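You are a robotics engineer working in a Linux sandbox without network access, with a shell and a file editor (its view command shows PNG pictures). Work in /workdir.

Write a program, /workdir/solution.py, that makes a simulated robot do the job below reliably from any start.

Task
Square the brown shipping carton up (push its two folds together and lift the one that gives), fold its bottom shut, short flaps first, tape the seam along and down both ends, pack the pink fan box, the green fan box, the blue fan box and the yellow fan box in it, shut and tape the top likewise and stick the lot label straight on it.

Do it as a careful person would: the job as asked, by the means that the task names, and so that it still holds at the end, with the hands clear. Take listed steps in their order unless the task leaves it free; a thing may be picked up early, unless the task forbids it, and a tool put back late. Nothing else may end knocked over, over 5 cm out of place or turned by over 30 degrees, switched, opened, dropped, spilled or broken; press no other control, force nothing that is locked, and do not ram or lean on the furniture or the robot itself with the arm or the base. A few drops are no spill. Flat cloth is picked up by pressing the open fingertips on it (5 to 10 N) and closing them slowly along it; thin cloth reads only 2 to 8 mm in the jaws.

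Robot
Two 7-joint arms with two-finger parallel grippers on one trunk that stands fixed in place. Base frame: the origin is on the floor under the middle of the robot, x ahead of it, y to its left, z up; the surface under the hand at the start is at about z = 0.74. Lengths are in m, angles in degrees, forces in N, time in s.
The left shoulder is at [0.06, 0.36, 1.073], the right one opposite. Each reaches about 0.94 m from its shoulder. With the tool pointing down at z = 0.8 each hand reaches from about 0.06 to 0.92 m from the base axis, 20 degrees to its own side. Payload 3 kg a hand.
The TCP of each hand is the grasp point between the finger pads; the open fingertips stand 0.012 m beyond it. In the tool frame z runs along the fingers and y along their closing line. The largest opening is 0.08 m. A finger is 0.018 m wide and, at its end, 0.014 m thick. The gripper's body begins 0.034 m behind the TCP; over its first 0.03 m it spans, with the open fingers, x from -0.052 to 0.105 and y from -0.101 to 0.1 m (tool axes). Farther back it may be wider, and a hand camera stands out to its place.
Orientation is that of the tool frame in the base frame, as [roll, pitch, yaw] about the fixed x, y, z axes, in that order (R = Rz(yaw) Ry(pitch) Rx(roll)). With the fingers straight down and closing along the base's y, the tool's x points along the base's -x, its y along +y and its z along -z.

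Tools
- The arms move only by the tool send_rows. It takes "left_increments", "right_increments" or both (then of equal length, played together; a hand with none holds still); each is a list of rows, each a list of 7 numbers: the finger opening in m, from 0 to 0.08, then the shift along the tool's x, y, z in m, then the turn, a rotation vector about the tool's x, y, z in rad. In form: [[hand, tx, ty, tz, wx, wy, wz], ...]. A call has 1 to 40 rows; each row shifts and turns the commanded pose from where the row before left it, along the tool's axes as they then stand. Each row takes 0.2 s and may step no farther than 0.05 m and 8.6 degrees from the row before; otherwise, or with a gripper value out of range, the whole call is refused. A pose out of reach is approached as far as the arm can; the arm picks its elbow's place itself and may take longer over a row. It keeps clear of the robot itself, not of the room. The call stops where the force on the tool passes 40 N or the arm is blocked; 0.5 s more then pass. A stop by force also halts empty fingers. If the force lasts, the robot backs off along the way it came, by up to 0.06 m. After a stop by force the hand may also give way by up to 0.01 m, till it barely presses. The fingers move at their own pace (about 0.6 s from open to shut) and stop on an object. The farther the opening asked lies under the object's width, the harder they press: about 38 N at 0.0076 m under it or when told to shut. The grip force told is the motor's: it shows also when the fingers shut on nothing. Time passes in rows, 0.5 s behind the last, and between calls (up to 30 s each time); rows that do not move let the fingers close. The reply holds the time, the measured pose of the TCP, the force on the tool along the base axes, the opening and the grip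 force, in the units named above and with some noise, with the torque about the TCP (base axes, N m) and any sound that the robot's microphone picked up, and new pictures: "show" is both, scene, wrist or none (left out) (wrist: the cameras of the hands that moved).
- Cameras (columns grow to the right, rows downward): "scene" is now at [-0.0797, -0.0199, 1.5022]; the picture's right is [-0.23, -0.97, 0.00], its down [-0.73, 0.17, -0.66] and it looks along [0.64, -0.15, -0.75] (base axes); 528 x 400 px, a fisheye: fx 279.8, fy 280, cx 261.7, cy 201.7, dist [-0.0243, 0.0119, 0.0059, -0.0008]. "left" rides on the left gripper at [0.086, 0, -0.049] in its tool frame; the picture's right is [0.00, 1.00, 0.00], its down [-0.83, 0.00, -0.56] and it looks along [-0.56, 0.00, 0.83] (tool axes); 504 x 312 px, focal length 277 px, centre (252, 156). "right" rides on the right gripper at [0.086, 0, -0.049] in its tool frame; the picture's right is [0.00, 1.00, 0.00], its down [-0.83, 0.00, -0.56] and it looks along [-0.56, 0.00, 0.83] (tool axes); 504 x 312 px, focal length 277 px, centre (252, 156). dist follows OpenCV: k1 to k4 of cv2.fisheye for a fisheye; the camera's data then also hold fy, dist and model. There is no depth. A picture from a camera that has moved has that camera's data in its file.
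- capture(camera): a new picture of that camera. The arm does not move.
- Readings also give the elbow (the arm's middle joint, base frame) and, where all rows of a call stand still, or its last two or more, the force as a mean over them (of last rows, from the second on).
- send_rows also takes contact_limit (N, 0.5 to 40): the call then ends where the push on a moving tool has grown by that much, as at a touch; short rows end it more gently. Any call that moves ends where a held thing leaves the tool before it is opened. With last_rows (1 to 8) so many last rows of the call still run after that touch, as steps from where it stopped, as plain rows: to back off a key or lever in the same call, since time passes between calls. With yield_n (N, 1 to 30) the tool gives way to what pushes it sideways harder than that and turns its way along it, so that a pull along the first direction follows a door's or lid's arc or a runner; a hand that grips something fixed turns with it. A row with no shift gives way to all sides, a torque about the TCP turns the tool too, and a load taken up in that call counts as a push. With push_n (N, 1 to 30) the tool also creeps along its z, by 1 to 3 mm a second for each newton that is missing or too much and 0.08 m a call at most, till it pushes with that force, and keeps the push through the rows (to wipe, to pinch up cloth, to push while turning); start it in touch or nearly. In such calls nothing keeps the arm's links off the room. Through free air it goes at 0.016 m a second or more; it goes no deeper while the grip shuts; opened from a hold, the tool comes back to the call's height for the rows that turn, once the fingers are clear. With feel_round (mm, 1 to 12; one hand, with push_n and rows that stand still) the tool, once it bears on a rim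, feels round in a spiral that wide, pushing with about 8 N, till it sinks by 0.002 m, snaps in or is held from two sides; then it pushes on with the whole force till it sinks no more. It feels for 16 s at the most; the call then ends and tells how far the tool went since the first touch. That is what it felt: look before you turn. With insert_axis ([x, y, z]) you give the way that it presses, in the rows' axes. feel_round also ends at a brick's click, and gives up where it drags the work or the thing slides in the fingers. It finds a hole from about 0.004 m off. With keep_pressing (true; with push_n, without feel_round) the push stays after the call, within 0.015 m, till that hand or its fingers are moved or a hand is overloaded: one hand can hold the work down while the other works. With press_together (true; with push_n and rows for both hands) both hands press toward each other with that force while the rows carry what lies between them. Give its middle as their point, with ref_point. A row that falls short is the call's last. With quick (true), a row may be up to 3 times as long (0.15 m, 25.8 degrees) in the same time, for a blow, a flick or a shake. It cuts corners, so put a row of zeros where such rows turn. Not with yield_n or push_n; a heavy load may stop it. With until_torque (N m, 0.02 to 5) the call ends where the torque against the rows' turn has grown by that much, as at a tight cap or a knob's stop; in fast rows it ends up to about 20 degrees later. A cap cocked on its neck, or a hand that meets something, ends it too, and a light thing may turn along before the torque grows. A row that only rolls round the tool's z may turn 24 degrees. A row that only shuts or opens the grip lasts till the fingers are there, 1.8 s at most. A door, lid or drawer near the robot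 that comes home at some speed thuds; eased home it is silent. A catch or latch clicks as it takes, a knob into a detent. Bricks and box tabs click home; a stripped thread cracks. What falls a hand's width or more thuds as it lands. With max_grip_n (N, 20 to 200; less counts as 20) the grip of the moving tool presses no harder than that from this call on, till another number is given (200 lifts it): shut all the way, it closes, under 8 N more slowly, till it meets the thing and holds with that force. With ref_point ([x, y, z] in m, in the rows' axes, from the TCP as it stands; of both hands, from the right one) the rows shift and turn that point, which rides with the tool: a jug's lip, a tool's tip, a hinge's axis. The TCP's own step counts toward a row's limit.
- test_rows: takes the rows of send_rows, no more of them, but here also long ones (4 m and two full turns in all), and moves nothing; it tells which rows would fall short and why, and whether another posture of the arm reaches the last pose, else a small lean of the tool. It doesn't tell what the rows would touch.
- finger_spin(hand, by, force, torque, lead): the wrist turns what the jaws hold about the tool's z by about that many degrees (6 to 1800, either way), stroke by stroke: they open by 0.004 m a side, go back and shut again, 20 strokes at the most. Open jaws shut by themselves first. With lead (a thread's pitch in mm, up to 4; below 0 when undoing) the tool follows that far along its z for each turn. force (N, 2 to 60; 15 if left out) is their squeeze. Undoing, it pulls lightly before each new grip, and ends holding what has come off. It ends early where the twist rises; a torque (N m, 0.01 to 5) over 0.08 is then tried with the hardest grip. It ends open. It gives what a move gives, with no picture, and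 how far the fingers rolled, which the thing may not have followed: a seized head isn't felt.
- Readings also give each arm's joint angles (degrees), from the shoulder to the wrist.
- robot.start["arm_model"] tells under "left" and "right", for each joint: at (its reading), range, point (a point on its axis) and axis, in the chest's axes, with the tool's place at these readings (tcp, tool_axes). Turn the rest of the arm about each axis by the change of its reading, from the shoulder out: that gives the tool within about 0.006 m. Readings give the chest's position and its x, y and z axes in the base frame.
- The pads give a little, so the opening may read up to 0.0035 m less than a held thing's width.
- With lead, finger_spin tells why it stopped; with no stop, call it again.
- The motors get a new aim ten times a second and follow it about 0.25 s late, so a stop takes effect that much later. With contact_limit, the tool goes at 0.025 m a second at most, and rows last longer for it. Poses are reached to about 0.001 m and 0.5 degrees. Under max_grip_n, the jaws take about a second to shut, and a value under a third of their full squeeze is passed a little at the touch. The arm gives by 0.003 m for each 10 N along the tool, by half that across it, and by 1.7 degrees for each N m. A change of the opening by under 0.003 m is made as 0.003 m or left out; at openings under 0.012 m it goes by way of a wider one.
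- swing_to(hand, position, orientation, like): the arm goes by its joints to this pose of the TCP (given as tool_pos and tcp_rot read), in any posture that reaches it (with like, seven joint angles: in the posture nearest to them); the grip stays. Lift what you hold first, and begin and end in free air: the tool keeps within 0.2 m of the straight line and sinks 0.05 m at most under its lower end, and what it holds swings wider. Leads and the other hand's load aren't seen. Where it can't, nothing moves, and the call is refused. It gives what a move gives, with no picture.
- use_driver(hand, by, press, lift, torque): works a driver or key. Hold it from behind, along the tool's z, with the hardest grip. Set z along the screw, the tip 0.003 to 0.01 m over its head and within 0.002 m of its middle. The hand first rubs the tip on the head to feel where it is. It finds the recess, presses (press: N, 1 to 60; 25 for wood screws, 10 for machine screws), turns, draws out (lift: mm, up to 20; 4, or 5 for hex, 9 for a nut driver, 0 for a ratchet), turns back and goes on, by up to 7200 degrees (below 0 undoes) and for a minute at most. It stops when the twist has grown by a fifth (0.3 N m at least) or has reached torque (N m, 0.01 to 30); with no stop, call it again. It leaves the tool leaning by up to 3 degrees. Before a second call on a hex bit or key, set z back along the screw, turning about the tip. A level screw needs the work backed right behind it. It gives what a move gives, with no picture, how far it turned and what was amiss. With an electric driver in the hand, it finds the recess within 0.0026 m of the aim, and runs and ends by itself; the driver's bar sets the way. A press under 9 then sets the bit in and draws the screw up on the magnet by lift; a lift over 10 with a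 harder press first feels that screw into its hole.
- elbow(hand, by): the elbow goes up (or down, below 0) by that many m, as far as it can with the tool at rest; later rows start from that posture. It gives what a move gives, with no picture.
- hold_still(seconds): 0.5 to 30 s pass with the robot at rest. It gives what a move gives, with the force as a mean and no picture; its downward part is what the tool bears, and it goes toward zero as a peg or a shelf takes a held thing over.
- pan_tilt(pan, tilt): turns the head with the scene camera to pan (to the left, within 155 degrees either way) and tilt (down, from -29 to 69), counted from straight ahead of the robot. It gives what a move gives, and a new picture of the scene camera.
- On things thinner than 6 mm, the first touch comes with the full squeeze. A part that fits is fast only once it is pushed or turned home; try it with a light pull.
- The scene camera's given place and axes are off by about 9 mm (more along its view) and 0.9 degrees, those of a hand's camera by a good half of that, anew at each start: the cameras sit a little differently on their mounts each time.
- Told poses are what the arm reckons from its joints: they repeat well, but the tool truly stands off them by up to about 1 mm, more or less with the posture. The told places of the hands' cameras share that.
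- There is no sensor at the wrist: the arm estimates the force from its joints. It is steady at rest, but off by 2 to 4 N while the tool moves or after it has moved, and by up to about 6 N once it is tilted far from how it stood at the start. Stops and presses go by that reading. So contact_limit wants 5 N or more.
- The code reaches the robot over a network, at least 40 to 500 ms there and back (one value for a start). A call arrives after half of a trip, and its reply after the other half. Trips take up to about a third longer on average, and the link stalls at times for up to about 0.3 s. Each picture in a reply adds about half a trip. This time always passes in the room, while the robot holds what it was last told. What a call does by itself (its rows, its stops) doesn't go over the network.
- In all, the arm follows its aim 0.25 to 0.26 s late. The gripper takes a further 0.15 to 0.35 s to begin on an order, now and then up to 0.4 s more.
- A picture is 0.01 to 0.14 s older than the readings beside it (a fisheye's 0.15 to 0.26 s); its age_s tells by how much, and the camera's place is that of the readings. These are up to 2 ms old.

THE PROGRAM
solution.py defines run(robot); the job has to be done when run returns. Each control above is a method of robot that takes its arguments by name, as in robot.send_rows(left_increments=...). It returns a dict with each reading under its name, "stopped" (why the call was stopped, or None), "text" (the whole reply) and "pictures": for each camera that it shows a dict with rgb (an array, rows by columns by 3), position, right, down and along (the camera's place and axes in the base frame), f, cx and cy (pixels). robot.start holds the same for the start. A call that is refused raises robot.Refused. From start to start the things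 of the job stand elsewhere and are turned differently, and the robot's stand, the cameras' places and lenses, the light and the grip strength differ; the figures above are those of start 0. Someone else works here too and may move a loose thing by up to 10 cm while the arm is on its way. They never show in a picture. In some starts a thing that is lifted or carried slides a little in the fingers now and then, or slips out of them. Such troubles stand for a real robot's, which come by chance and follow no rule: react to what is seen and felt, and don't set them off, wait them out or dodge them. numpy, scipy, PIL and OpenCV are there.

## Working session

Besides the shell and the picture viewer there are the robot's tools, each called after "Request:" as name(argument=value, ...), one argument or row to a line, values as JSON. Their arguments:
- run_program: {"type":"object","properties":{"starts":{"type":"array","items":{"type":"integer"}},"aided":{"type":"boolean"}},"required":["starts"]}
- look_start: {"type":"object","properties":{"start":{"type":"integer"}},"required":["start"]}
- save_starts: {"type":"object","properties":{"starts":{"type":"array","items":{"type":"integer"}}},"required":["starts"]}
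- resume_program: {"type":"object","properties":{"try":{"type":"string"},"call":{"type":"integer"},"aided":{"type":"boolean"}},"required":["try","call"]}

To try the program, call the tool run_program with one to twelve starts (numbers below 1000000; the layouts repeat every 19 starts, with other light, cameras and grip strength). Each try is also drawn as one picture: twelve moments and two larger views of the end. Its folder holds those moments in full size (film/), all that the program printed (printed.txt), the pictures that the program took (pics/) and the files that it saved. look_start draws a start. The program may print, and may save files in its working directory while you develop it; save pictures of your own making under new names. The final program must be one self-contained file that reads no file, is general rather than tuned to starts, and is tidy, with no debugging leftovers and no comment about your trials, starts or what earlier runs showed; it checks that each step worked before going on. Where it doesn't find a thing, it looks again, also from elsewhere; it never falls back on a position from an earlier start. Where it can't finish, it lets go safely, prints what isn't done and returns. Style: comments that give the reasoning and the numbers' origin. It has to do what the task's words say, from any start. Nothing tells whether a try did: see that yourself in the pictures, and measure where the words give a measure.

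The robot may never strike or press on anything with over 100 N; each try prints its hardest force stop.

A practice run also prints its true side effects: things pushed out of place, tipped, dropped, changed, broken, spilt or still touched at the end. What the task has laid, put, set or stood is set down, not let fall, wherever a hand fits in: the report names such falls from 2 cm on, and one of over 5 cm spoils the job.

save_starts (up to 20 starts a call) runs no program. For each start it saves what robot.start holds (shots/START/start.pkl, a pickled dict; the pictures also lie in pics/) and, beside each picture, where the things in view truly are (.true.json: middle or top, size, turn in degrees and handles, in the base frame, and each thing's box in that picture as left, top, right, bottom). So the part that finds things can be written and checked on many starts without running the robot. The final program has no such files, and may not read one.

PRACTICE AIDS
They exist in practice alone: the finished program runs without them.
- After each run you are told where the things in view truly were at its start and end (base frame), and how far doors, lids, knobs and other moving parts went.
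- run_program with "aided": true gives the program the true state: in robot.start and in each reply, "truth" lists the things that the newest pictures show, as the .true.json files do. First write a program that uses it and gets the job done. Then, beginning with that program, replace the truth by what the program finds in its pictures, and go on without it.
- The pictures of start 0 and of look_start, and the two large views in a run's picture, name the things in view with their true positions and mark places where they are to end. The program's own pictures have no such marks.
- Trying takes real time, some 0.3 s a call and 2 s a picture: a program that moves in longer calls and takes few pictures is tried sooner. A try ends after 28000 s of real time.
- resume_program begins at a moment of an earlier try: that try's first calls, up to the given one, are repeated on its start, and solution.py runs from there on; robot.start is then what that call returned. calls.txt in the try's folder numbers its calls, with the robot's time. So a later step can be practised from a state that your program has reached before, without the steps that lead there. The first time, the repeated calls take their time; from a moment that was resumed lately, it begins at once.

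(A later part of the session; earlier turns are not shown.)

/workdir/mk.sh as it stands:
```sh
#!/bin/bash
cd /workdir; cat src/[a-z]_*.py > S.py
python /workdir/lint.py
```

```bash
cd /workdir && grep -n "    def \|^def \|^class " src/g_job.py && cat fuzz.py && cat dbg.py
```

```text
12:def within_reach(hand, pose):
19:def joints_for(hand, pose, wrist=None):
27:def both(make, *keys):
32:def found(thing, share=0.5):
37:class Job:
38:    def __init__(self, robot):
50:    def swing(self, **goals):
60:    def glide(self, step=0.04, **poses):
68:    def rise(self, *hands, to=CLEAR_Z):
73:    def fly(self, over=CLEAR_Z, wrist=None, **paths):
81:    def carry(self, hand, pose, over=CLEAR_Z):
94:    def park(self, *hands):
99:    def let_go(self):
117:    def outlooks(self, views=VIEWS):
127:    def locate(self, what, finder, pictures=()):
138:    def locate_box(self, colour, pictures=()):
144:    def refit(self, thing, *cameras, steps=(0.02, 0.02, 10), variants=((),)):
154:    def still_there(self, thing, *cameras):
159:    def survey(self):
179:    def carton_shape(self):
184:    def measure(self):
204:    def confirm(self):
213:    def fixed_blocks(self, but=None):
218:    def blocks_around(self, colour):
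223:    def pick_box(self, colour, choose):
247:    def carry_box(self, pose):
255:    def set_box_down(self, spot, grip):
265:    def return_box(self, spot, grip):
271:    def shove(self, hand, pose, shift):
279:    def move_box(self, colour, taken):
283:        def choose(spot):
296:    def locate_boxes(self):
301:    def clear_away(self, *uses):
312:    def drag(self, goal, offset):
314:        def hands(*shares, up=0.0):
326:    def make_room(self):
346:    def square_up(self):
362:    def raise_fold(self, bend):
369:        def folds(*keys):
391:    def at_ends(self, point, roll, tilt, *keys):
395:    def clasp(self, point, roll, tilt):
406:    def unclasp(self, point, tilt):
412:    def turn(self, turn):
433:    def carry_carton(self, goal, tilt):
442:    def fetch(self):
450:    def fold_short_flaps(self):
452:        def keys(*pairs):
469:    def long_flap_path(self, side, *keys):
472:    def reach_long_flaps(self, angles):
484:    def release_long_flaps(self):
495:    def fold_long_flaps(self):
501:    def fold_short_top_flaps(self):
507:        def corners(*keys):
530:    def fold_long_top_flaps(self):
541:    def sight_gun(self):
556:    def take_gun(self, way):
571:    def pick_gun(self):
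585:    def shove_gun(self, gun):
589:    def move_carton_from(self, gun):
595:    def move_boxes_from(self, gun):
602:    def free_gun(self, gun):
610:    def recover_gun(self):
612:        def look(views):
639:    def measure_hold(self):
652:    def return_gun(self):
672:    def withdraw_gun(self):
682:    def follow_carton(self, *cameras):
692:    def hold_carton(self, along):
705:    def release_carton(self, height=0.02):
711:    def start_strip(self, turn):
729:    def tape_from_left(self):
742:    def tape_from_right(self):
755:    def tape(self):
782:    def packed(self):
790:    def pack(self, colour):
808:    def lay_in(self, colour, grip, side, along, pushed_to):
811:        def at(z, along, roll=0, opening=0.0, across=0.027):
844:    def sight_label(self):
851:    def peel_label(self):
875:    def place_for_label(self):
878:    def lay_label(self):
900:    def stick_label(self):
918:    def attempt(self, step):
931:    def steps(self):
942:def run(robot):
"""recovery fuzz: fuzz.py n zone"""
from dry import *
import dry
W=pickle.load(open('works.pkl','rb'))
class G(Fake):
    def outlooks(s,views=None): return []
    def shove(s,h,pose,sh):
        Job.shove(s,h,pose,sh); thing,moved=S.LAST
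        if sys._getframe(1).f_code.co_name=='shove_gun': s.g=moved.raised(GUN_Z); s.out.append(f'shove{h[0]}>{moved.position[:2].round(2)}{bearing(moved.R[:,0]):.0f}')
        else: s.boxes[s.c]=np.append(moved.position[:2],bearing(moved.R[:,0])); s.out.append('boxshove')
    def return_gun(s): Job.return_gun(s); s.gun_out=False
def one(a):
    i,zone=a; k=i%19; j=G(k,i,0); r=j.r; j.work=W[k][0]; top=r.random()<0.4
    j.stance=UPRIGHT if top else BOTTOM_UP; j.flaps=FOLDED if r.random()<0.5 else SHUT; j.carton=j.work+[*r.uniform(-.01,.01,2),0]
    if top: j.boxes={}
    else: j.clear_away(*work_uses(j.work))
    j.out=[]; j.gun_out=True; m,e,f=axes(j.work)
    for _ in range(1000):
        kind=r.choice(['up','down','edge','edge2'],p=[.25,.3,.3,.15]); yaw=r.uniform(-100,130) if zone<0 else r.uniform(-150,-20)
        p=m+e*zone*r.uniform(0.13,0.48 if zone<0 else 0.38)+f*r.uniform(-0.1,0.17)
        R=rot(Z,yaw)@{'up':np.eye(3),'down':rot(X,180),'edge':rot(Y,-21)@rot(X,-90),'edge2':rot(Y,-10)@rot(X,90)}[kind]
        g=Pose(p,R,0.0); g=g.moved(Z*((0.794 if 'edge' in kind else 0.769)-g.carrying(ROLL)[2]))
        if depth_on(j.table,g.carrying(ROLL))>0.04 and gap(rims(g.carrying(GUN)),j.blocks_around('gun'))>0: break
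    j.g=g; j.out.append(f'{kind} {g.position[:2].round(2)} {yaw:.0f} top={top}')
    S.find_gun_part=lambda *a: j.g.position; S.find_fallen_gun=lambda *a: j.g; t=time.time()
    try: j.recover_gun()
    except Trouble as e: j.out.append(f'TROUBLE {e}')
    return i,j.out,{w:v for w,v in j.rig.rec.items() if v[0]<0},time.time()-t
if __name__=='__main__':
    from multiprocessing import Pool
    n=0; C=collections.Counter(); T=0
    with Pool(2) as pool:
        for i,out,bad,t in pool.imap(one,[(i,int(sys.argv[2])) for i in range(int(sys.argv[1]))]):
            tr='TROUBLE' in out[-1]; n+=tr; C[len(out)-1]+=1; T=max(T,t)
            if tr or bad or len(out)>4: print(i,*out,*[w[0] for w in bad],flush=True)
    print('bad',n,sorted(C.items()),'max time',T)


# ---- development only
import sys, pickle, os, base64, traceback, time
np.set_printoptions(precision=4, suppress=True, linewidth=200)
_log = None
def LOG(*a):
    print(*a, file=_log, flush=True)
_n = [0]
def _wrap(cls, name):
    def deco(f):
        orig = getattr(cls, name); setattr(cls, name, lambda self, *a, **k: f(orig, self, *a, **k))
    return deco
def _truth(rig):
    t = rig.readings.get('truth') or []
    return {x['name']: x for x in (t['things'] if isinstance(t, dict) else t)}
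_T = {}; _P = [0]
@_wrap(Rig, 'picture')
def _(orig, self, name):
    p = orig(self, name); R = self.readings
    tag = f"p{_n[0]:03d}_{name}"; _n[0] += 1
    pickle.dump(dict(name=name, data=p.data, joints={h: self.joints(h) for h in HANDS}, opening={h: self.opening(h) for h in HANDS},
                     pose={h: tuple(self.pose(h)) for h in HANDS}, truth=R.get('truth'), clock=R['clock'],
                     cams={n: (c.cast, c.error.copy()) for n, c in self.cameras.items()}), open(tag + '.pkl', 'wb'))
    _P[0] = self.pose('right'); p.tag = tag; _T.update(_truth(self))
    return p
@_wrap(Rig, 'call')
def _(orig, self, control, **k):
    try: r = orig(self, control, **k)
    except Refused as e:
        LOG('  REFUSED', control, e); raise
    if control != 'capture':
        fr = [f for f in traceback.extract_stack() if f.name not in ('_', '<lambda>', '<genexpr>', 'move', 'go', 'swing', 'call', 'grip', 'wait')][-2:]
        hs = [h for h in HANDS if h + '_increments' in k or k.get('hand') == h or control == 'hold_still']
        LOG(f"  {r['clock']:.1f} {control[:5]} {fr[0].name}>{fr[1].name}:{fr[1].lineno}", *[f"{h[0].upper()} {np.round(r[h + '_tool_pos'], 3)} F{np.round(r[h + '_contact_force']).astype(int)} o{r[h + '_opening']:.3f} J{np.round(r[h + '_joint angles']).astype(int)}" for h in hs],
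            str(r.get('heard', ''))[:90], ('G%.0f' % r[hs[0] + '_finger_force']) if hs and 'max_grip_n' in k else '', 'STOP ' + r['stopped'] if r['stopped'] else '', *[f'SHORT {key} {r[key]}' for key in r if 'out of reach' in key])
        if control == 'swing_to':
            h = k['hand']; d = np.linalg.norm(r[h + '_elbow'] - arm_points(h, k["like"])[0]); u = unlike(self.joints(h), np.array(k['like']))
            if d > 0.04 or u > 30: LOG('     ODD elbow', round(d, 2), 'unlike', round(u), 'like', np.round(k['like']).astype(int))
        if SNAP and any(w in fr[0].name + fr[1].name for w in SNAP):
            keep = dict(self.readings); c = self.robot.capture(camera='scene'); t = {x['name']: x for x in c.get('truth') or []}; self.readings = keep
            cv2.imwrite(f"s{r['clock']:06.1f}.png", c['pictures']['scene']['rgb'][:, :, ::-1]); T = t.get('brown shipping carton', {})
            LOG('     SNAP', T.get('centre'), T.get('yaw'), *[f"{''.join(w[0] for w in n[22:].split())}={x['now']:.0f}" for n, x in sorted(t.items()) if 'now' in x and n.split()[-1] == 'flap' and n.split()[3] in ('front', 'back') and x['now'] > 10 and abs(x['now'] - 90) > 0.7])
    return r
SNAP = ()
_fit = fit
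def fit(things, pictures, *a, **k):
    _fit(things, pictures, *a, **k)
    for t in things:
        name = {'card': 'brown shipping carton', 'gun': 'red tape gun', 'white': 'lot label'}.get(t.colour, t.colour + ' fan box'); T = _T.get(name, {})
        extra = ' '.join(f"{''.join(w[0] for w in n[22:].split())}={x['now']}" for n, x in sorted(_T.items()) if 'now' in x and t.colour == 'card')
        if t.colour == 'gun' and len(t.values) == 3 and t.spread[0] > 1 and T:
            P = _P[0]; c, h = (np.array(T['centre']) - P.position) @ P.R, (np.array(T['handles'][0]) - P.position) @ P.R
            a = math.degrees(math.atan2((c - h)[2], -(c - h)[0])); m = -(rot(Y, -a) @ down(0) @ c)
            extra = f'TRUEHOLD {a:.1f} {m[0]:.4f} {m[2]:.4f}'
        LOG('FIT', t.colour, [getattr(p, 'tag', '')[:6] for p in pictures][:3], t.values.round(4), f'm{t.match:.2f} n{t.evidence}', '| true', T.get('centre'), T.get('yaw'), T.get('tilt'), extra)
@_wrap(Job, 'let_go')
def _(orig, self):
    LOG('LETGO', traceback.format_exc().strip().splitlines()[-1][-200:], [f'{f.name}:{f.lineno}' for f in traceback.extract_tb(sys.exc_info()[2])][1:4]); orig(self)
def run(robot):
    global _log
    _log = open('log.txt', 'w')
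    job = Job(robot); steps = job.steps(); first = 0
    if RESUME:
        first, state, cams, aims = pickle.loads(base64.b64decode(RESUME))
        job.__dict__.update(state); job.gun_home = job.gun if job.gun_home is None else job.gun_home; job.stance = job.stance and Stance(*job.stance)
        for n, (cast, error) in cams.items(): job.rig.cameras[n].cast, job.rig.cameras[n].error = cast, error
        for h in HANDS: job.rig.aim[h] = job.rig.aim[h].opened(aims[h])
    for i, (name, step) in enumerate(steps):
        if i < first: continue
        pickle.dump((job.rig.readings['clock'], (i, {k: tuple(v) if isinstance(v, Stance) else v for k, v in job.__dict__.items() if k not in ("rig", "pictures", "put_back")}, {n: (c.cast, c.error) for n, c in job.rig.cameras.items()}, {h: job.rig.aim[h].opening for h in HANDS})), open(f'state{i}.pkl', 'wb'))
        if i >= UNTIL: break
        LOG('STEP', i, name, job.rig.readings['clock'], 'cpu', round(time.process_time()), 'carton', job.carton, 'work', job.work)
        try: job.attempt(step) if hasattr(job, 'attempt') else step()
        except Trouble as e:
            LOG('TROUBLE', e); print('TROUBLE in', i, name, ':', e)
            return
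    print('all steps done', job.rig.readings['clock'])
def TRUE_ROLLER(job, spot, tag=''):
    rig = job.rig; keep = dict(rig.readings); c = rig.robot.capture(camera='scene'); t = {x['name']: x for x in c.get('truth') or []}
    cv2.imwrite(f"s{keep['clock']:06.1f}.png", c['pictures']['scene']['rgb'][:, :, ::-1])
    if 'red tape gun' not in t: t.update({x['name']: x for x in rig.robot.capture(camera='right').get('truth') or []})
    if 'red tape gun' not in t: return LOG('   gun not seen')
    g = t['red tape gun']; m, e, f = axes(spot, LEVELS[job.stance][2]); C, H = np.array(g['centre']), np.array(g['handles'][0])
    d = C - H; a = math.degrees(math.atan2(d[2], d @ e)) - 10.66; u, v = e * cosd(a) + Z * sind(a), -e * sind(a) + Z * cosd(a)
    side = (d @ f) / 0.093; r = C + 0.1415 * u - 0.0505 * v + f * side * 0.1415 - m; T = t.get('brown shipping carton', {})
    LOG(f'     ROLLER {tag} along {r @ e:.4f} h {r[2]:.4f} across {r @ f:.4f} lean {a + 90:.1f} side {math.degrees(side):.0f}', T.get('centre'), T.get('yaw'), T.get('tilt'))
def TRUE_CARTON(job, tag=''):
    rig = job.rig; c = rig.robot.capture(camera='scene'); t = {x['name']: x for x in c.get('truth') or []}
    cv2.imwrite(f"s{rig.readings['clock']:06.1f}.png", c['pictures']['scene']['rgb'][:, :, ::-1])
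    T = t.get('brown shipping carton')
    if not T: return LOG('   not seen')
    m, e, f = axes(job.carton); d = np.array(T['centre']) - m; off = d @ f
    LOG(f"     CARTON {tag} along {d @ e:.4f} across {off - np.sign(off) * 0.0868:.4f} z {d[2]} yaw {wrap(T['yaw'] - job.carton[2], 180):.1f} tilt {T['tilt']}",
        *[f"{''.join(w[0] for w in n[22:].split())}={x['now']:.1f}" for n, x in sorted(t.items()) if 'now' in x and n.split()[-1] == 'flap' and n.split()[3] in ('front', 'back')])

def TRUE_SPOT(job):
    rig = job.rig; c = rig.robot.capture(camera='scene'); t = {x['name']: x for x in c.get('truth') or []}
    T = t['brown shipping carton']; yaw = job.carton[2] + wrap(T['yaw'] - job.carton[2], 180)
    s = np.array([*T['centre'][:2], yaw]); m, e, f = axes(s)
    sg = np.sign((np.array(T['centre'][:2]) - job.carton[:2]) @ f[:2])
    s[:2] -= f[:2] * sg * 0.0868
    return s
_ffg = find_fallen_gun
def find_fallen_gun(pictures, roll):
    T = _T.get('red tape gun', {})
    try: g = _ffg(pictures, roll)
    except Trouble: LOG('FALLEN not found', roll, T.get('centre')); raise
    LOG('FALLEN', [p.tag for p in pictures][:1], g.position.round(3), 'handle', g.carrying(np.array([-0.0915, -0.0172, 0])).round(3), 'z', g.R[:, 2].round(2), '| true', T.get('centre'), T.get('handles'), T.get('yaw'), T.get('tilt'))
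    return g
_pd = plan_shove
def plan_shove(*a):
    p, s = _pd(*a); LOG('DRAW', p.position.round(3), p.R[:, 2].round(2), s.round(2)); return p, s
_pr = plan_righting
def plan_righting(*a):
    w = _pr(*a); LOG('RIGHT', w[0].position.round(3), w[0].R[:, 2].round(2), w[0].R[:, 0].round(2)); return w
_pm = plan_making_way
def plan_making_way(*a):
    r = _pm(*a); LOG('MAKEWAY', r); return r
```

```bash
cd /workdir && sed -n 1,345p src/g_job.py
```

```text
# ---------------------------------------------------------------- the job

OPEN, FOLDED, SHUT = (0, 0, 0, 0), (88, 50, 88, 50), (90, 90, 90, 90)
# For each box in turn: the end it goes to, where it is set down, and where its inner side is then pushed to.
PLACES = ((-1, 0.027, 0.07), (1, 0.027, 0.07), (-1, 0.027, 0.024), (1, 0.022, None))
# Each hand sees its half of the table from three sides: the point looked at, and the headings.
VIEWS = {"left": ((0.54, 0.08, TABLE), (-170, -80, 30)), "right": ((0.54, -0.35, TABLE), (170, 80, -30))}


def within_reach(hand, pose):
    """A pose in free air, moved towards the shoulder or away from it till the arm reaches it at ease."""
    inward = heading(bearing(SHOULDER[hand] - pose.position)) * np.sign(math.dist(SHOULDER[hand][:2], pose.position[:2]) - 0.38)
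    poses = [pose.moved(inward * distance) for distance in np.arange(0, 0.25, 0.02)]
    return next((near for near in poses if posture(hand, near.position, near.R)[1] >= MARGIN), pose)


def joints_for(hand, pose, wrist=None):
    """The best posture for a pose, or the one whose last joint is nearest to an angle."""
    options = [joints for joints, _ in postures(hand, *pose[:2]) or postures(hand, *within_reach(hand, pose)[:2])]
    if not options:
        raise Trouble(f"the {hand} arm cannot reach {pose.position.round(2)}")
    return options[0] if wrist is None else min(options, key=lambda joints: abs(joints[6] - wrist))


def both(make, *keys):
    """The two hands' paths through the poses `make(side, *key)`."""
    return {hand: [make(side, *key) for key in keys] for hand, side in SIDE.items()}


def found(thing, share=0.5):
    """A rightly placed shape finds edges under 0.7 to 1 of its outline, a wrong one under far less."""
    return thing.match > share and thing.evidence >= 12


class Job:
    def __init__(self, robot):
        self.rig = Rig(robot)
        self.table = self.carton = self.gun = self.label = self.leaflet = self.work = None  # spots
        self.boxes, self.offered = {}, None  # the spots of the fan boxes on the table, and the last one taken to the carton
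        self.stance, self.skew, self.flaps = None, 0, OPEN  # the flat carton has no stance
        self.pictures = []  # those of the latest look
        self.gun_home, self.gun_out, self.hold = None, False, NOMINAL_HOLD  # it is out from being lifted till it is back home
        self.label_on, self.label_across = "feeder", None  # then in the "hand", then on the "carton"
        self.put_back = None  # how to get rid of what a hand holds, should trouble come

    # ------------------------------------------------------------ getting about

    def swing(self, **goals):
        """Swings each hand to its (pose, posture). One that finds no way tries again when the other has moved or parked."""
        rig = self.rig
        for hand in [hand for hand, goal in goals.items() if not rig.swing(hand, *goal)]:
            for idle in set(HANDS) - set(goals):
                if rig.aim[idle].position[2] > CLEAR_Z - 0.01 and rig.opening(idle) > 0.07:
                    rig.swing(idle, PARK[idle], joints_for(idle, PARK[idle]))
            if not rig.swing(hand, *goals[hand]):
                raise Trouble(f"the {hand} arm finds no way to {goals[hand][0].position.round(2)}")

    def glide(self, step=0.04, **poses):
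        """Straight through free air; an arm that winds itself up to a joint's end while still far off swings the rest."""
        try:
            self.rig.move(**poses, step=step)
        except FellShort:
            self.swing(**{hand: (pose, joints_for(hand, pose)) for hand, pose in poses.items()
                          if math.dist(pose.position, self.rig.aim[hand].position) > 0.04})

    def rise(self, *hands, to=CLEAR_Z):
        low = {hand: within_reach(hand, self.rig.aim[hand].raised(to)) for hand in hands if self.rig.aim[hand].position[2] < to - 0.005}
        if low:
            self.glide(**low)

    def fly(self, over=CLEAR_Z, wrist=None, **paths):
        """Up to a height, through free air and down to the start of each hand's path, and along it."""
        self.rise(*paths, to=over)
        starts = {hand: path if isinstance(path, Pose) else path[0] for hand, path in paths.items()}
        self.swing(**{hand: (within_reach(hand, pose.raised(max(over, pose.position[2]))), joints_for(hand, pose, wrist))
                      for hand, pose in starts.items()})
        self.rig.move(**paths)

    def carry(self, hand, pose, over=CLEAR_Z):
        """Takes what a hand holds to a pose, level with it or higher, and turning the way that the wrist's last joint allows."""
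        rig = self.rig
        height = max(pose.position[2], rig.aim[hand].position[2])
        start, above = (within_reach(hand, end.raised(height)).opened(0) for end in (rig.aim[hand], pose))
        rig.move(**{hand: start}, step=0.02)
        change = joints_for(hand, pose) - rig.joints(hand)
        middle = between(start, above, 0.5)._replace(R=rot(Z, SIDE[hand] * (change[6] - change[0] - change[2]) / 2) @ start.R)
        try:
            rig.move(**{hand: [middle, above, pose.opened(0)]}, step=0.03)
        except FellShort:
            self.fly(**{hand: pose.opened(0)}, over=over)

    def park(self, *hands):
        away = {hand: PARK[hand] for hand in hands if np.linalg.norm(self.rig.aim[hand].position - PARK[hand].position) > 0.005}
        if away:
            self.fly(**away)

    def let_go(self):
        """After trouble the hands draw back along their fingers, put back what they hold and go to their parking places."""
        rig = self.rig
        for hand in HANDS:
            with contextlib.suppress(Trouble):
                pose = rig.aim[hand] = rig.pose(hand).opened(rig.aim[hand].opening)
                if pose.position[2] < CLEAR_Z - 0.005:
                    rig.move(**{hand: pose.moved(Z * 0.01 - pose.R[:, 2] * 0.03)}, step=0.01, loose=True)
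        if self.put_back:
            with contextlib.suppress(Dropped):
                self.put_back()
            self.put_back = None
        for hand in HANDS:
            with contextlib.suppress(Trouble):
                self.park(hand)

    # ------------------------------------------------------------ looking

    def outlooks(self, views=VIEWS):
        """Pictures of the table from one place after another, for as long as they are asked for."""
        self.park(*HANDS)
        yield self.rig.picture("scene")
        for hand, (target, yaws) in views.items():
            for yaw in yaws:
                self.fly(**{hand: within_reach(hand, gaze(np.array(target), yaw, 0.48))})
                yield self.rig.picture(hand)
            self.park(hand)

    def locate(self, what, finder, pictures=()):
        """Searches the whole table for a thing, in the given pictures and then in new ones."""
        for picture in itertools.chain(pictures, self.outlooks()):
            with contextlib.suppress(Trouble):
                thing = finder(picture, self.table)
                fit([thing], [picture])
                if found(thing):
                    self.park(*HANDS)
                    return thing
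        raise Trouble(f"{what} was not found")

    def locate_box(self, colour, pictures=()):
        """Of a box's two headings, the one nearer to ahead suits the wrist's last joint."""
        box = self.locate(f"the {colour} fan box", partial(find_box, colour), pictures)
        box.values[2] = wrap(box.values[2] + 10, 180) - 10
        return box

    def refit(self, thing, *cameras, steps=(0.02, 0.02, 10), variants=((),)):
        """Fits a thing to new pictures. Someone may have moved it by 0.1 m, so the search starts all round."""
        self.pictures = [self.rig.picture(name) for name in cameras]
        shifts = (0, -0.04, 0.04, -0.08, 0.08)
        guesses = [(*shifted(thing.spot, along, left), *more) for along in shifts for left in shifts for more in variants]
        rim = table_rim(self.table) if thing.colour in BOX_COLOURS else None  # the floor may have a box's colour
        search(thing, self.pictures, guesses, steps, rim=rim)
        fit([thing], self.pictures)
        return found(thing)

    def still_there(self, thing, *cameras):
        """From close up a camera sees so little of a thing that a search would slide along it, so it is only fitted."""
        fit([thing], [self.rig.picture(name) for name in cameras], (0.01, 0.005, 0.003))
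        return found(thing)

    def survey(self):
        """Finds everything, and learns how the cameras sit on their mounts from seeing it all from many sides."""
        self.rig.call("pan_tilt", pan=-12, tilt=48)
        pictures = list(self.outlooks())
        self.table = find_table(pictures[0])
        carton = self.locate("the flat carton", find_flat_carton, pictures)
        gun, label = self.locate("the tape gun", find_gun, pictures), self.locate("the label", find_label, pictures)
        boxes = [self.locate_box(colour, pictures) for colour in BOX_COLOURS]
        if crease_side(carton.spot, pictures[:1]) < 0:
            carton.values[2] += 180
        fit([carton, gun, label, *boxes], pictures, (0.03, 0.02, 0.008, 0.004), list(self.rig.cameras.values()))
        if not all(map(found, (carton, gun, label))):
            raise Trouble("the pictures of the table do not agree")
        self.table = find_table(pictures[0])
        leaflet = find_leaflet(pictures[0], self.table)
        fit([leaflet], pictures[:1])
        self.carton, self.gun, self.label, self.leaflet = carton.spot, gun.spot, label.spot, leaflet.spot
        self.carton[2] = 85 + wrap(self.carton[2] - 85)
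        self.boxes, self.gun_home = {box.colour: box.spot for box in boxes}, self.gun

    def carton_shape(self):
        if self.stance is None:
            return lying("card", FLAT_CARTON, self.carton)
        return made_up(self.stance, self.carton, self.flaps, self.skew)

    def measure(self):
        """Looks at the carton with the head and from beyond both ends, and takes its spot, skew and flaps from that."""
        flat = self.stance is None
        for turn in (0, -30, 30):
            carton = self.carton_shape()
            seen_as = (*self.carton[:2], (85 if flat else self.carton[2]) + turn)
            views = {hand: within_reach(hand, watching(side, seen_as, 0.8 if flat else 0.87)) for hand, side in SIDE.items()}
            self.fly(left=views["left"].opened(0 if self.label_on == "hand" else 0.08), right=views["right"])
            steps = (0.02, 0.02, 10) if flat else (0.02, 0.02, 10, 0 if self.stance.shut else 8, 20, 20, 20, 20)
            skews = [(skew,) for skew in (0, 25, 50, 70, 85)] if self.stance == TUBE else [()]  # it may have sunk back
            if self.refit(carton, "scene", *HANDS, steps=steps, variants=skews):
                break
        else:
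            if not flat:
                raise Trouble("the carton does not stand as it should")
            carton = self.locate("the flat carton", find_flat_carton)
        self.carton = aligned(carton.spot, self.carton)
        if not flat:
            self.skew, self.flaps = carton.values[3], np.minimum(carton.values[4:], 90)

    def confirm(self):
        """A last look before the hands touch the carton."""
        carton = self.carton_shape()
        carton.spread[3:] = 1
        if not (self.refit(carton, "scene") or self.refit(carton, "scene", *HANDS)) or apart(carton.spot, self.carton) > 0.02:
            raise Trouble("the carton is not where it was")

    # ------------------------------------------------------------ making room

    def fixed_blocks(self, but=None):
        """What has to stay where it is."""
        gun = [] if but == "gun" else [fallen_gun_block(self.gun)] if self.gun_out else gun_blocks(self.gun)
        return feeder_blocks(self.label) + leaflet_blocks(self.leaflet) + gun

    def blocks_around(self, colour):
        """All that lies on the table but the gun or one box."""
        others = [box_block(spot) for other, spot in self.boxes.items() if other != colour]
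        return self.fixed_blocks(colour) + others + [carton_block(self.carton, self.stance, self.carton_shape().quads()[..., 2].max())]

    def pick_box(self, colour, choose):
        """Grips a fan box as `choose(spot)` says, looking at it from above and again just before the fingers go round it."""
        rig = self.rig
        for _ in range(6):
            grip = choose(self.boxes[colour])
            self.fly(left=on_box(self.boxes[colour], grip).raised(0.9))
            for z, look in ((0.9, self.refit), (0.815, self.still_there)):
                spot = self.boxes[colour]
                rig.move(left=[on_box(spot, grip).raised(rig.aim["left"].position[2]), on_box(spot, grip).raised(z)])
                box = lying(colour, FAN_BOX, spot)
                seen = look(box, "left", "scene")
                self.boxes[colour] = aligned((box if seen else self.locate_box(colour)).spot, spot)
                if not seen or apart(self.boxes[colour], spot) > 0.012:
                    break
            else:
                pose = on_box(self.boxes[colour], grip)
                with contextlib.suppress(Touched):
                    rig.move(left=[pose.raised(0.81), pose], step=0.005, contact_limit=10)
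                    if 0.033 < rig.grip("left", 0, 20) < 0.049:  # the box is 0.045 wide, or 0.038 on its side
                        self.put_back = partial(self.return_box, self.boxes[colour], grip)
                        return grip
                    rig.grip("left", pose.opening)
        raise Trouble(f"the {colour} fan box could not be picked up")

    def carry_box(self, pose):
        rig = self.rig
        if rig.aim["left"].position[2] < 0.87:
            rig.move(left=rig.aim["left"].raised(0.87), step=0.02)
        self.carry("left", pose)
        if rig.opening("left") < 0.03:
            raise Dropped("the box has slipped out")

    def set_box_down(self, spot, grip):
        pose = on_box(spot, grip)
        self.carry_box(pose.raised(0.87))
        self.rig.move(left=pose.opened(0).raised(0.83))
        with contextlib.suppress(Touched):  # a box that has slid in the fingers meets the table sooner
            self.rig.move(left=pose.opened(0), step=0.005, contact_limit=8)
        self.rig.grip("left", pose.opening)
        self.put_back = None
        self.rise("left")

    def return_box(self, spot, grip):
        """From anywhere, the carton included."""
        if self.rig.opening("left") > 0.03:
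            self.rise("left", to=1.0)
            self.set_box_down(spot, grip)

    def shove(self, hand, pose, shift):
        rig = self.rig
        self.fly(**{hand: [within_reach(hand, pose.moved(Z * 0.12)), pose.moved(Z * 0.05)]})
        with contextlib.suppress(Touched):
            rig.move(**{hand: pose}, step=0.004, contact_limit=10)
            rig.move(**{hand: pose.moved(shift)}, step=0.004, contact_limit=25)
        rig.move(**{hand: rig.aim[hand].moved(Z * 0.005 - 0.015 * unit(shift))}, step=0.005)

    def move_box(self, colour, taken):
        """Works towards a box lying clear of the spheres `taken`, where it is easy to pick up for packing."""
        blocks, goals = self.blocks_around(colour), []

        def choose(spot):
            grip = plan_grip(spot, OTHER_GRIPS, blocks)
            goals.append(plan_box_place(spot, grip, taken, self.table, blocks))
            return grip

        try:
            grip = self.pick_box(colour, choose)
            self.set_box_down(goals[-1], grip)
        except NoRoom:  # it lies too tight for the fingers
            self.shove(*plan_box_shove(self.boxes[colour], self.table, blocks))
        except Dropped:  # it is then looked for with the others
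            self.put_back = None

    def locate_boxes(self):
        self.park(*HANDS)
        scene = self.rig.picture("scene")
        self.boxes = {colour: self.locate_box(colour, [scene]).spot for colour in self.boxes}

    def clear_away(self, *uses):
        """Moves the boxes that are in the way of some uses of space, beginning with the outermost."""
        taken = np.concatenate([filled(use)[0] for use in uses])
        for _ in range(9):
            self.locate_boxes()
            in_the_way = [colour for colour, spot in self.boxes.items() if gap(taken, [box_block(spot)]) < ROOM]
            if not in_the_way:
                return
            self.move_box(max(in_the_way, key=lambda colour: self.boxes[colour][1]), taken)
        raise Trouble("the fan boxes could not be cleared away")

    def drag(self, goal, offset):
        """Slides the flat carton to a spot. The fingers are sent 0.003 to 0.007 into it, which the arms' give makes 9 to 19 N."""
        def hands(*shares, up=0.0):
            return {hand: [dragging(self.carton, goal, share, 0.7455 + up, offset)[hand] for share in shares] for hand in HANDS}

        self.fly(**hands(0, up=0.025))
        self.confirm()
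        self.rig.move(**hands(0, up=0.01), step=0.005)
        self.rig.move(**hands(0), step=0.002)
        self.rig.move(**hands(*np.linspace(0, 1, 2 + int(abs(goal[2] - self.carton[2]) / 5))[1:]), step=0.004)
        self.rig.move(**hands(1, up=0.025), step=0.01)
        self.carton = goal
        self.measure()

    def make_room(self):
        """Chooses where to work, clears that of boxes and brings the flat carton to where it can be squared up."""
        blocks = self.fixed_blocks()
        self.work = plan_work(self.table, self.label, blocks)
        for _ in range(12):  # the fingers slip on the card, so a drag may go only half of its way
            goal = plan_squaring(self.carton, self.work, self.table, blocks)
            uses = [*squaring_uses(goal, self.work), *work_uses(self.work)]
            if apart(goal, self.carton) < 0.008:
                return self.clear_away(*uses)
            way = plan_drag(self.carton, goal, self.table, blocks)
            # In a turn of more than 30 degrees the arms would meet, so the hands then take a new hold.
            goal = way[0] + (way[1] - way[0]) * 30 / max(30, abs(way[1][2] - way[0][2]))
            offset = plan_press(self.carton, goal, self.table, blocks)
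            swept = [flat_rims(a + (b - a) * share) for a, b in zip(way, way[1:]) for share in np.linspace(0.2, 1, 5)]
            self.clear_away(*swept, *drag_uses(self.carton, goal, offset), *uses)
            self.drag(goal, offset)
        raise Trouble("the flat carton could not be brought to a free place")

    # ------------------------------------------------------------ squaring and turning
```

```bash
cd /workdir && cat dry.py
```

```text
"""kinematic dry run of the whole job: dry.py [rounds] [perturb] [layouts...]"""
import S, sys, glob, re, pickle, collections, time, traceback
from S import *
np.set_printoptions(precision=3, suppress=True, linewidth=200)
F={}
for f in sorted(glob.glob('runs/1[0-9][0-9]_*/state1.pkl')): F[int(re.search(r'start(\d+)',f)[1])%19]=f
SKIP=('move','fly','glide','rise','carry','grip','<lambda>','swing','carry_box','park','<dictcomp>')
class FR:
    def __init__(s,job):
        s.job=job; s.aim={h:PARK[h].opened(0.08) for h in HANDS}; s.readings={'heard':'rip','right_finger_force':30}; s.rec={}; s.f=0; s.q={h:joints_for(h,PARK[h]) for h in HANDS}; s.o={h:0.08 for h in HANDS}
    def who(s):
        f=sys._getframe(2); soft=False
        while f.f_code.co_name in SKIP: soft|=f.f_code.co_name in('glide',); f=f.f_back
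        return f'{f.f_code.co_name}:{f.f_lineno}',soft
    def move(s,left=None,right=None,**k):
        who,soft=s.who()
        for h,path in zip(HANDS,(left,right)):
            if path is None: continue
            for p in [path] if isinstance(path,Pose) else path:
                q,m=posture(h,p.position,p.R)
                if not soft and m<s.rec.get((who,h),(99,))[0]: s.rec[who,h]=(m,p.position)
                if q is None:
                    if soft: raise FellShort(who)
                else: s.q[h]=q
                s.aim[h]=p if p.opening is not None else p.opened(s.aim[h].opening)
    def swing(s,h,pose,like): s.aim[h]=pose.opened(s.aim[h].opening); s.q[h]=like; return True
    def pose(s,h): return s.aim[h]
    def opening(s,h): return max(s.aim[h].opening,0.044 if h=='left' else 0.022)
    def joints(s,h): return s.q[h]
    def force(s,h): s.f+=1; return heading(s.job.carton[2])*s.f*SIDE[h]*10
    def wait(s,t): pass
    def lift_elbow(s,h): pass
    def picture(s,n): return None
    def grip(s,h,o,force=200): s.aim[h]=s.aim[h].opened(o); return s.opening(h)
def fakefit(things,*a,**k):
    for t in things:
        t.match,t.evidence=(0,0) if sys._getframe(1).f_code.co_name=='lay_label' else (1,100)
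S.fit=fakefit; S.search=lambda *a,**k:None
_ps=S.plan_shove
def ps(hand,thing,pushes,*a):
    r=_ps(hand,thing,pushes,*a); sh=r[2]-0.01*unit(r[2])
    S.LAST=thing,min(pushes,key=lambda p:np.linalg.norm((p[1].carrying((p[0]-thing.position)@thing.R)-p[0]-sh)[:2]))[1]; return r
S.plan_shove=ps
class Fake(Job):
    def __init__(s,k,seed,P):
        r=s.r=np.random.default_rng(seed*100+k); s.P=P
        d=pickle.load(open(F[k],'rb'))[1][1]; s.__dict__.update(d); s.put_back=None; s.pictures=[]; s.out=[]
        g=np.append(r.uniform(-1,1,2)*0.015*P,0); n=lambda a,b:np.array([*r.uniform(-a,a,2),r.uniform(-b,b)])*P
        s.table=s.table+g+n(0.005,0.5); s.leaflet=s.leaflet+g; s.label=s.label+g+n(0.01,10); s.gun=s.gun_home=s.gun+g+n(0.015,10); s.carton=s.carton+g+n(0.005,3)
        s.boxes={c:b+g for c,b in s.boxes.items()}; s.rig=FR(s); s.bare=0; s.last=None
        s.moved=r.choice(BOX_COLOURS) if P else None
        S.bare_parts=s.bare_parts
    def bare_parts(s,*a): s.bare^=1; return {'right end','seam'} if s.bare else set()
    def refit(s,t,*a,**k): t.match,t.evidence=1,100; return True
    def measure(s):
        views={hand: within_reach(hand, watching(side, s.carton, 0.87)) for hand, side in SIDE.items()}; s.fly(**views)
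        if s.stance and s.stance!=TUBE and sys._getframe(1).f_code.co_name in('unclasp','tape','fold_short_top_flaps'):
            s.carton=s.carton+[*s.r.uniform(-0.011,0.011,2),s.r.uniform(-3,2)]
    def locate_boxes(s): pass
    def pick_box(s,c,choose):
        s.c=c
        if c==s.moved:
            s.moved=None
            for _ in range(50):
                b=s.boxes[c]+heading(s.r.uniform(0,360))*s.r.uniform(0.04,0.1)
                if gap(rims(place(FAN_BOX,b)),s.blocks_around(c))>0.002 and min(depth_on(s.table,q) for q in place(FAN_BOX[4],b))>0: s.boxes[c]=b; s.out.append(f'moved {c[0]} {b.round(3)}'); break
        return Job.pick_box(s,c,choose)
    def set_box_down(s,spot,grip): Job.set_box_down(s,spot,grip); s.out.append(f'{s.c[0]}>{spot[0]:.2f},{spot[1]:.2f}'); s.boxes[s.c]=spot
    def shove(s,h,pose,sh):
        Job.shove(s,h,pose,sh); m=S.LAST[1]; s.boxes[s.c]=np.append(m.position[:2],bearing(m.R[:,0])); s.out.append(f'shove {s.c[0]} {sh[:2].round(2)}')
    def drag(s,goal,o): Job.drag(s,goal,o); s.out.append('drag')
    def carry_carton(s,goal,tilt): s.out.append(f'carry{tilt}{(goal-s.carton).round(2)}'); Job.carry_carton(s,goal,tilt)
    def packed(s): return BOX_COLOURS
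    def sight_label(s): return True
def one(a):
    k,seed,P=a; j=Fake(k,seed,P); t=time.time()
    try:
        for name,step in j.steps()[1:]: step()
    except Trouble as e: j.out.append(f'TROUBLE in {name}: {e}')
    bad={w:v for w,v in j.rig.rec.items() if v[0]<BAD}
    return k,seed,j.work,j.out,bad,time.time()-t
BAD=2
if __name__=='__main__':
    from multiprocessing import Pool
    R=int(sys.argv[1]); P=float(sys.argv[2]); ks=[int(a) for a in sys.argv[3:]] or sorted(F)
    with Pool(2) as pool:
        n=0
        for k,seed,work,out,bad,t in pool.imap(one,[(k,seed,P) for k in ks for seed in range(R)]):
            tr=[o for o in out if 'TROUBLE' in o]; n+=bool(tr or any(v[0]<0 for v in bad.values()))
            if tr or bad or R==1: print(k,seed,work if work is None else work.round(3),*(out if tr or R==1 else []),*[f'{w[0]}{w[1][0].upper()}={v[0]:.0f}' for w,v in bad.items()],flush=True)
    print('bad',n,'of',R*len(ks))
```

```bash
cd /workdir && ./mk.sh; time python dry.py 1 0 2>&1 | cut -c1-220
```

```text
0 0 [ 0.568 -0.18  80.   ] b>0.63,0.14 g>0.48,0.08 p>0.78,0.23 y>0.72,0.14 carry15[0.02 0.2  0.  ]
1 0 [ 0.47 -0.18 80.  ] p>0.36,0.14 g>0.45,0.29 carry15[-0.01 -0.17  0.  ]
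2 0 [ 0.578 -0.18  90.   ] g>0.51,0.14 p>0.72,0.29 drag y>0.75,0.23 carry15[ 0.   -0.13  0.  ]
3 0 [ 0.468 -0.2   80.   ] shove g [0.01 0.08] p>0.39,0.17 g>0.42,0.11
4 0 [ 0.498 -0.18  85.   ] p>0.48,0.23 drag
5 0 [ 0.598 -0.16  85.   ] p>0.51,0.08 drag carry15[ 0.02 -0.06  0.  ]
6 0 [ 0.597 -0.16  85.   ] p>0.75,0.35 drag shove y [0.02 0.05] y>0.75,0.26
7 0 [ 0.538 -0.2   75.   ] g>0.42,0.02 p>0.42,0.20 drag carry15[-0.03  0.24  0.  ]
8 0 [ 0.568 -0.18  80.   ] b>0.63,0.14 g>0.48,0.08 p>0.78,0.23 drag shove y [-0.01  0.04] carry15[ -0.02   0.25 -15.  ]
9 0 [ 0.548 -0.2   85.   ] p>0.75,0.38 drag
10 0 [ 0.568 -0.18  80.   ] g>0.48,0.08 p>0.66,0.23 carry15[-0.03 -0.11  0.  ]
11 0 [ 0.518 -0.18  85.   ] g>0.48,0.38 p>0.81,0.26 drag carry15[-0.   -0.05  0.  ]
12 0 [ 0.52 -0.2  85.  ] g>0.78,0.23 drag carry15[ 0.01 -0.07  0.  ]
13 0 [ 0.498 -0.18  85.   ] p>0.69,0.32 drag shove y [0.08 0.01] carry15[-0.   -0.03  0.  ]
14 0 [ 0.548 -0.2   85.   ] p>0.78,0.38 drag
15 0 [ 0.597 -0.16  85.   ] g>0.51,0.08 p>0.69,0.29 drag y>0.75,0.23 carry15[ 0.   -0.14  0.  ]
16 0 [ 0.43 -0.2  90.  ] g>0.42,0.26 p>0.60,0.32 drag drag drag b>0.54,0.20 carry25[-0.   -0.05  0.  ]
17 0 [ 0.548 -0.2   85.   ] p>0.48,0.29 drag y>0.72,0.17 carry15[-0.   -0.03  0.  ]
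18 0 [ 0.598 -0.16  85.   ] p>0.81,0.38 drag carry15[ 0.01 -0.09  0.  ]
bad 0 of 19
real	0m30.897s
user	1m0.749s
sys	0m0.086s
```

```bash
cd /workdir && sed -n 538,781p src/g_job.py
```

```text
    # ------------------------------------------------------------ tape

    def sight_gun(self):
        """Brings the open fingers over the gun's handle, looking on the way down, and tells if the gun has stayed put."""
        rig = self.rig
        self.fly(right=pivoting(self.gun, NOMINAL_HOLD, 0).opened(0.05).raised(0.92))
        for z, look in ((0.92, self.refit), (0.815, self.still_there)):
            spot = self.gun
            pose = pivoting(spot, NOMINAL_HOLD, 0).opened(0.05)
            rig.move(right=[pose.raised(rig.aim["right"].position[2]), pose.raised(z)])
            gun = lying("gun", GUN + Z * GUN_Z, spot)
            seen = look(gun, "right", "scene")
            self.gun = (gun if seen else self.locate("the tape gun", find_gun)).spot
            if not seen or apart(self.gun, spot) > 0.012:
                return False
        return True

    def take_gun(self, way):
        """Grips the handle loosely, lets the gun swing nose down in the jaws along a way, grips it hard and tells if it has it."""
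        rig, first = self.rig, way[0].opened(0.05)
        with contextlib.suppress(Touched, Dropped):
            rig.move(right=[first.moved(-0.04 * first.R[:, 2]), first], step=0.005, contact_limit=10)
            if 0.016 < rig.grip("right", 0, 20) < 0.028:  # the handle is 0.022 wide
                self.gun_out, self.hold, self.put_back = True, NOMINAL_HOLD, self.withdraw_gun
                rig.move(right=way[1:], step=0.012)
                if rig.grip("right", 0) > 0.016:
                    rig.move(right=rig.aim["right"].moved(Z * 0.05), step=0.015)
                    return True
        self.put_back = None
        rig.grip("right", 0.05)
        return False

    def pick_gun(self):
        """Takes the gun from its place. It fails once the gun has slipped out."""
        self.park("right")
        for _ in range(5):
            if not self.sight_gun():
                continue
            if not self.gun_out and apart(self.gun, self.gun_home) > 0.04:  # someone has given it a new place
                self.gun_home = self.gun
            if self.take_gun([pivoting(self.gun, NOMINAL_HOLD, pitch) for pitch in np.linspace(0, NOMINAL_HOLD[0], 16)]):
                return
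            if self.gun_out:
                raise Dropped("the tape gun has slipped out")
        raise Trouble("the tape gun could not be picked up")

    def shove_gun(self, gun):
        hand = "left" if gun.position[1] > self.carton[1] else "right"
        self.shove(*plan_gun_shove(hand, gun, self.gun_home, self.table, self.blocks_around("gun")))

    def move_carton_from(self, gun):
        spot, tilt = plan_making_way(gun, self.carton, self.stance, self.table, self.fixed_blocks("gun"))
        passed = [rims(made_up(self.stance, self.carton + (spot - self.carton) * share).quads()) for share in (0.5, 1)]
        self.clear_away(*passed, *carrying_uses(spot, self.stance, tilt))
        self.carry_carton(spot, tilt)

    def move_boxes_from(self, gun):
        near = rims(gun.carrying(GUN)) + [0, 0, 0, 0.09]
        for colour in [colour for colour, spot in self.boxes.items() if gap(near, [box_block(spot)]) < 0]:
            with contextlib.suppress(NoRoom):
                return self.move_box(colour, near)
        raise NoRoom("no box by the tape gun can be moved")

    def free_gun(self, gun):
        """For a gun whose handle cannot be gripped as it lies: the first remedy that there is room for."""
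        remedies = (self.shove_gun, self.move_carton_from) if on_edge(gun) else (self.move_carton_from, self.shove_gun)
        for remedy in (*remedies, self.move_boxes_from):
            with contextlib.suppress(NoRoom):
                return remedy(gun)
        raise Trouble("there is no room for the fingers at the tape gun")

    def recover_gun(self):
        """Gets a gun that has slipped out back to about its place, and the right way up."""
        def look(views):
            return without_tape(list(self.outlooks(views)), self.carton, LEVELS[self.stance][2])

        for _ in range(8):
            self.locate_boxes()
            pictures = look(VIEWS)
            part = find_gun_part(pictures, self.table)
            pictures += look({"left": (part, (70, -10, -90))} if part[1] > self.carton[1] else {"right": (part, (-70, 10, 90))})
            gun = find_fallen_gun(pictures, find_gun_part(pictures, self.table))
            self.gun = np.append(gun.position[:2], bearing(gun.R[:, 0]))
            if gun.R[2, 2] > cosd(15) and apart(self.gun, self.gun_home) < 0.08:
                return
            try:
                way = plan_righting(gun, self.table, self.blocks_around("gun"))
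            except NoRoom:
                self.free_gun(gun)
                continue
            self.fly(right=way[0].opened(0.05).moved(-0.08 * way[0].R[:, 2]))
            if self.take_gun(way):
                if (gun.carrying(ROLLER) - axes(self.carton)[0]) @ heading(self.carton[2]) > -HALF_LENGTH - 0.06:
                    self.rise("right", to=GUN_CLEAR_Z)
                self.measure_hold()  # a gun that lay upside down does not swing all the way round
                self.return_gun()
            if not self.gun_out:
                return
        raise Trouble("the tape gun could not be brought back")

    def measure_hold(self):
        """The gun may have slid in the jaws, so the left camera sees how it sits."""
        rig, (left, right) = self.rig, showing(self.work).values()
        self.carry("right", right, over=GUN_CLEAR_Z)
        self.fly(left=[watching(1, self.carton), within_reach("left", left)])
        gun, pictures = carried("gun", GUN, rig.pose("right"), gun_holding, self.hold, (6, 0.006, 0.004)), [rig.picture("left")]
        rig.move(left=watching(1, self.carton))
        search(gun, pictures, [(self.hold[0] + turn, *self.hold[1:]) for turn in range(-20, 41, 5)], (3, 0.006, 0))
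        fit([gun], pictures, (0.008, 0.005, 0.003))
        if not found(gun, 0.3):  # the tape and the roller are left out of its shape, and hide part of it from here
            raise Trouble("the tape gun does not sit in the hand as it should")
        self.hold = gun.values

    def return_gun(self):
        """Stands the gun on its nose at its place, lets it swing down flat in the loose jaws and sees how it lies."""
        rig, hold = self.rig, self.hold
        upright = pivoting(self.gun_home, hold, hold[0])
        self.carry("right", upright.moved(Z * 0.035), over=GUN_CLEAR_Z)
        with contextlib.suppress(Touched):  # a gun that has drooped meets the table sooner
            rig.move(right=upright.moved(Z * 0.002), step=0.004, contact_limit=10)
        rig.grip("right", 0, 20)
        sooner = max(0, rig.aim["right"].position[2] - upright.position[2] - 0.002)
        way = [pivoting(self.gun_home, hold, hold[0] * share).moved(Z * sooner * share) for share in np.linspace(1, 0, 16)[1:]]
        with contextlib.suppress(Trouble):  # a gun that jams is let go as it stands, and then found lying
            rig.move(right=way, step=0.012, loose=True)
        rig.grip("right", 0.05)
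        self.put_back = None
        self.rise("right", to=0.92)
        gun = lying("gun", GUN + Z * GUN_Z, self.gun_home)
        self.gun_out = not (self.refit(gun, "right", "scene") and apart(gun.spot, self.gun_home) < 0.03)
        self.gun = gun.spot
        self.rise("right")

    def withdraw_gun(self):
        """From anywhere: the gun goes home high up once the left hand is out of the way."""
        if self.rig.opening("right") > 0.016:
            self.rig.grip("right", 0)
            self.rise("right", to=GUN_CLEAR_Z)
            if self.rig.aim["left"].position[2] < 1.05:
                with contextlib.suppress(Trouble):
                    self.release_carton(0.08)  # flaps without tape spring up by 0.06
            self.return_gun()

    def follow_carton(self, *cameras):
        """The empty carton sways or slides under the hands, and the tape takes only within 0.012 of the seam."""
        carton = lying("card", SHUT_CARTON + Z * LEVELS[self.stance][2], self.carton)
        pictures = [self.rig.picture(name) for name in cameras]
        search(carton, pictures, [carton.values], (0.008, 0.008, 4))
        fit([carton], pictures, (0.01, 0.005, 0.003))
        if not found(carton, 0.35) or apart(carton.spot, self.carton) > 0.045:  # the gun hides much of it
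            raise Trouble("the carton is not where it was")
        self.carton = carton.spot

    def hold_carton(self, along):
        """The left hand presses the long flaps down with about 19 N.

        It first swings into a posture whose wrist bulges away from the gun. A swing sags, so that is done beside the carton,
        and far enough from the shoulder: an upper arm that passes through the upright winds its joints up.
        """
        holder = partial(holding, self.carton, self.stance, along)
        beside = holding(shifted(self.carton, 0, 0.13), self.stance, min(along, -0.04), 47, 0.025)
        self.fly(left=[beside, holder(47, 0.025)], over=TABLE, wrist=-175)
        self.rig.move(left=[*map(holder, (47, 54, 62, 70, 80, 90)), holder(90, -0.012)], step=0.004, turn=2)
        if self.rig.pose("left").position[2] > holder(90, 0.004).position[2]:
            raise Trouble("the long flaps do not lie flat")

    def release_carton(self, height=0.02):
        """Straight towards the robot at first, which keeps the hand's camera 0.02 from the gun."""
        lifted = self.rig.aim["left"].raised(LEVELS[self.stance][2] + 0.015 + height)
        self.rig.move(left=[lifted, lifted.moved(Z * 0.005 - axes(self.carton)[2] * 0.13)], step=0.02)
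        self.glide(left=standing_by(self.carton, self.stance), step=0.02)

    def start_strip(self, turn):
        """While the left hand holds the flaps and the carton, the roller climbs an end and comes down on the seam.

        The climb works the handle out of the jaws by up to 0.015, so the roller is lowered till tape is heard coming off.
        """
        rig, hold = self.rig, self.hold
        self.follow_carton(*HANDS)
        spot = shifted(self.carton, 0, 0, turn)
        rig.move(right=[rolling(spot, self.stance, hold, *key) for key in ((0.18, 0, -78), (0.17, -0.05, -83))], step=0.008)
        rig.move(right=up_the_end(spot, self.stance, hold, rig.readings["right_finger_force"]), step=0.003, turn=2)
        for slide in np.arange(0.017, -0.008, -0.003):
            self.hold = hold - np.array([0, slide, 0])
            rig.move(right=rolling(spot, self.stance, self.hold, 0.11, ON_SEAM, STEEP, 4), step=0.004)
            if "rip" in rig.readings["heard"]:
                return self.release_carton()
        self.hold = hold
        raise Trouble("the tape does not stick")

    def tape_from_left(self):
        """Up the left end and along the seam; lifting the gun then tears the tape on its blade."""
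        rig = self.rig
        rig.move(right=gun_approach(self.carton, self.stance, self.hold), step=0.03)
        rig.lift_elbow("right")
        self.hold_carton(-0.075)
        self.start_strip(0)
        self.follow_carton("right")
        gun, way = partial(rolling, self.carton, self.stance, self.hold), np.linspace((0.105, STEEP), (-0.115, -55), 10)
        rig.move(right=[gun(along, ON_SEAM, pitch, 5.8) for along, pitch in way], step=0.008)
        rig.move(right=gun(-0.17, 0.08, -55), step=0.008)
        self.flaps = SHUT

    def tape_from_right(self):
        """Up the right end and lapped over the first strip."""
        rig, turning = self.rig, gun_turning(self.work, self.hold)
        beside = rolling(shifted(self.carton, 0, 0, 180), self.stance, self.hold, 0.18, 0, -80)
        rig.move(right=turning, step=0.02)
        self.hold_carton(0.06)
        rig.move(right=beside, step=0.02)
        rig.lift_elbow("right")
        self.start_strip(180)
        gun = partial(rolling, shifted(self.carton, 0, 0, 180), self.stance, self.hold)
        rig.move(right=[gun(0.105, ON_SEAM, STEEP, 5.8), gun(0.08, ON_SEAM, STEEP, 5.8), gun(0.085, 0.1, STEEP)], step=0.008)
        rig.move(right=[gun(0.19, 0.06, -80), *turning[::-1]], step=0.02)

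    def tape(self):
        """Tapes till nothing is bare. The tape should run 0.06 down the ends; if after five goes it does not, 0.04 will do."""
        for leg in (0.06,) * 5 + (0.04,) * 3:
            if self.gun_out:
                self.recover_gun()
                self.measure()
            bare = bare_parts(self.carton, LEVELS[self.stance][2], leg, self.pictures)
            if not bare and not self.gun_out:
                return
            self.fetch()
            self.pick_gun()
            self.measure_hold()
            for strip, needed in ((self.tape_from_left, bare - {"right end"}), (self.tape_from_right, "right end" in bare)):
                if not needed:
                    continue
                if self.hold[1] < -0.139 or not 75 < self.hold[0] < 95:  # the handle, which ends at -0.152, has worked loose
                    break
                self.confirm()
                self.fly(left=standing_by(self.carton, self.stance))
                strip()
                self.measure_hold()
            self.return_gun()
            self.measure()
        raise Trouble("the tape does not stick")

    # ------------------------------------------------------------ packing
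```

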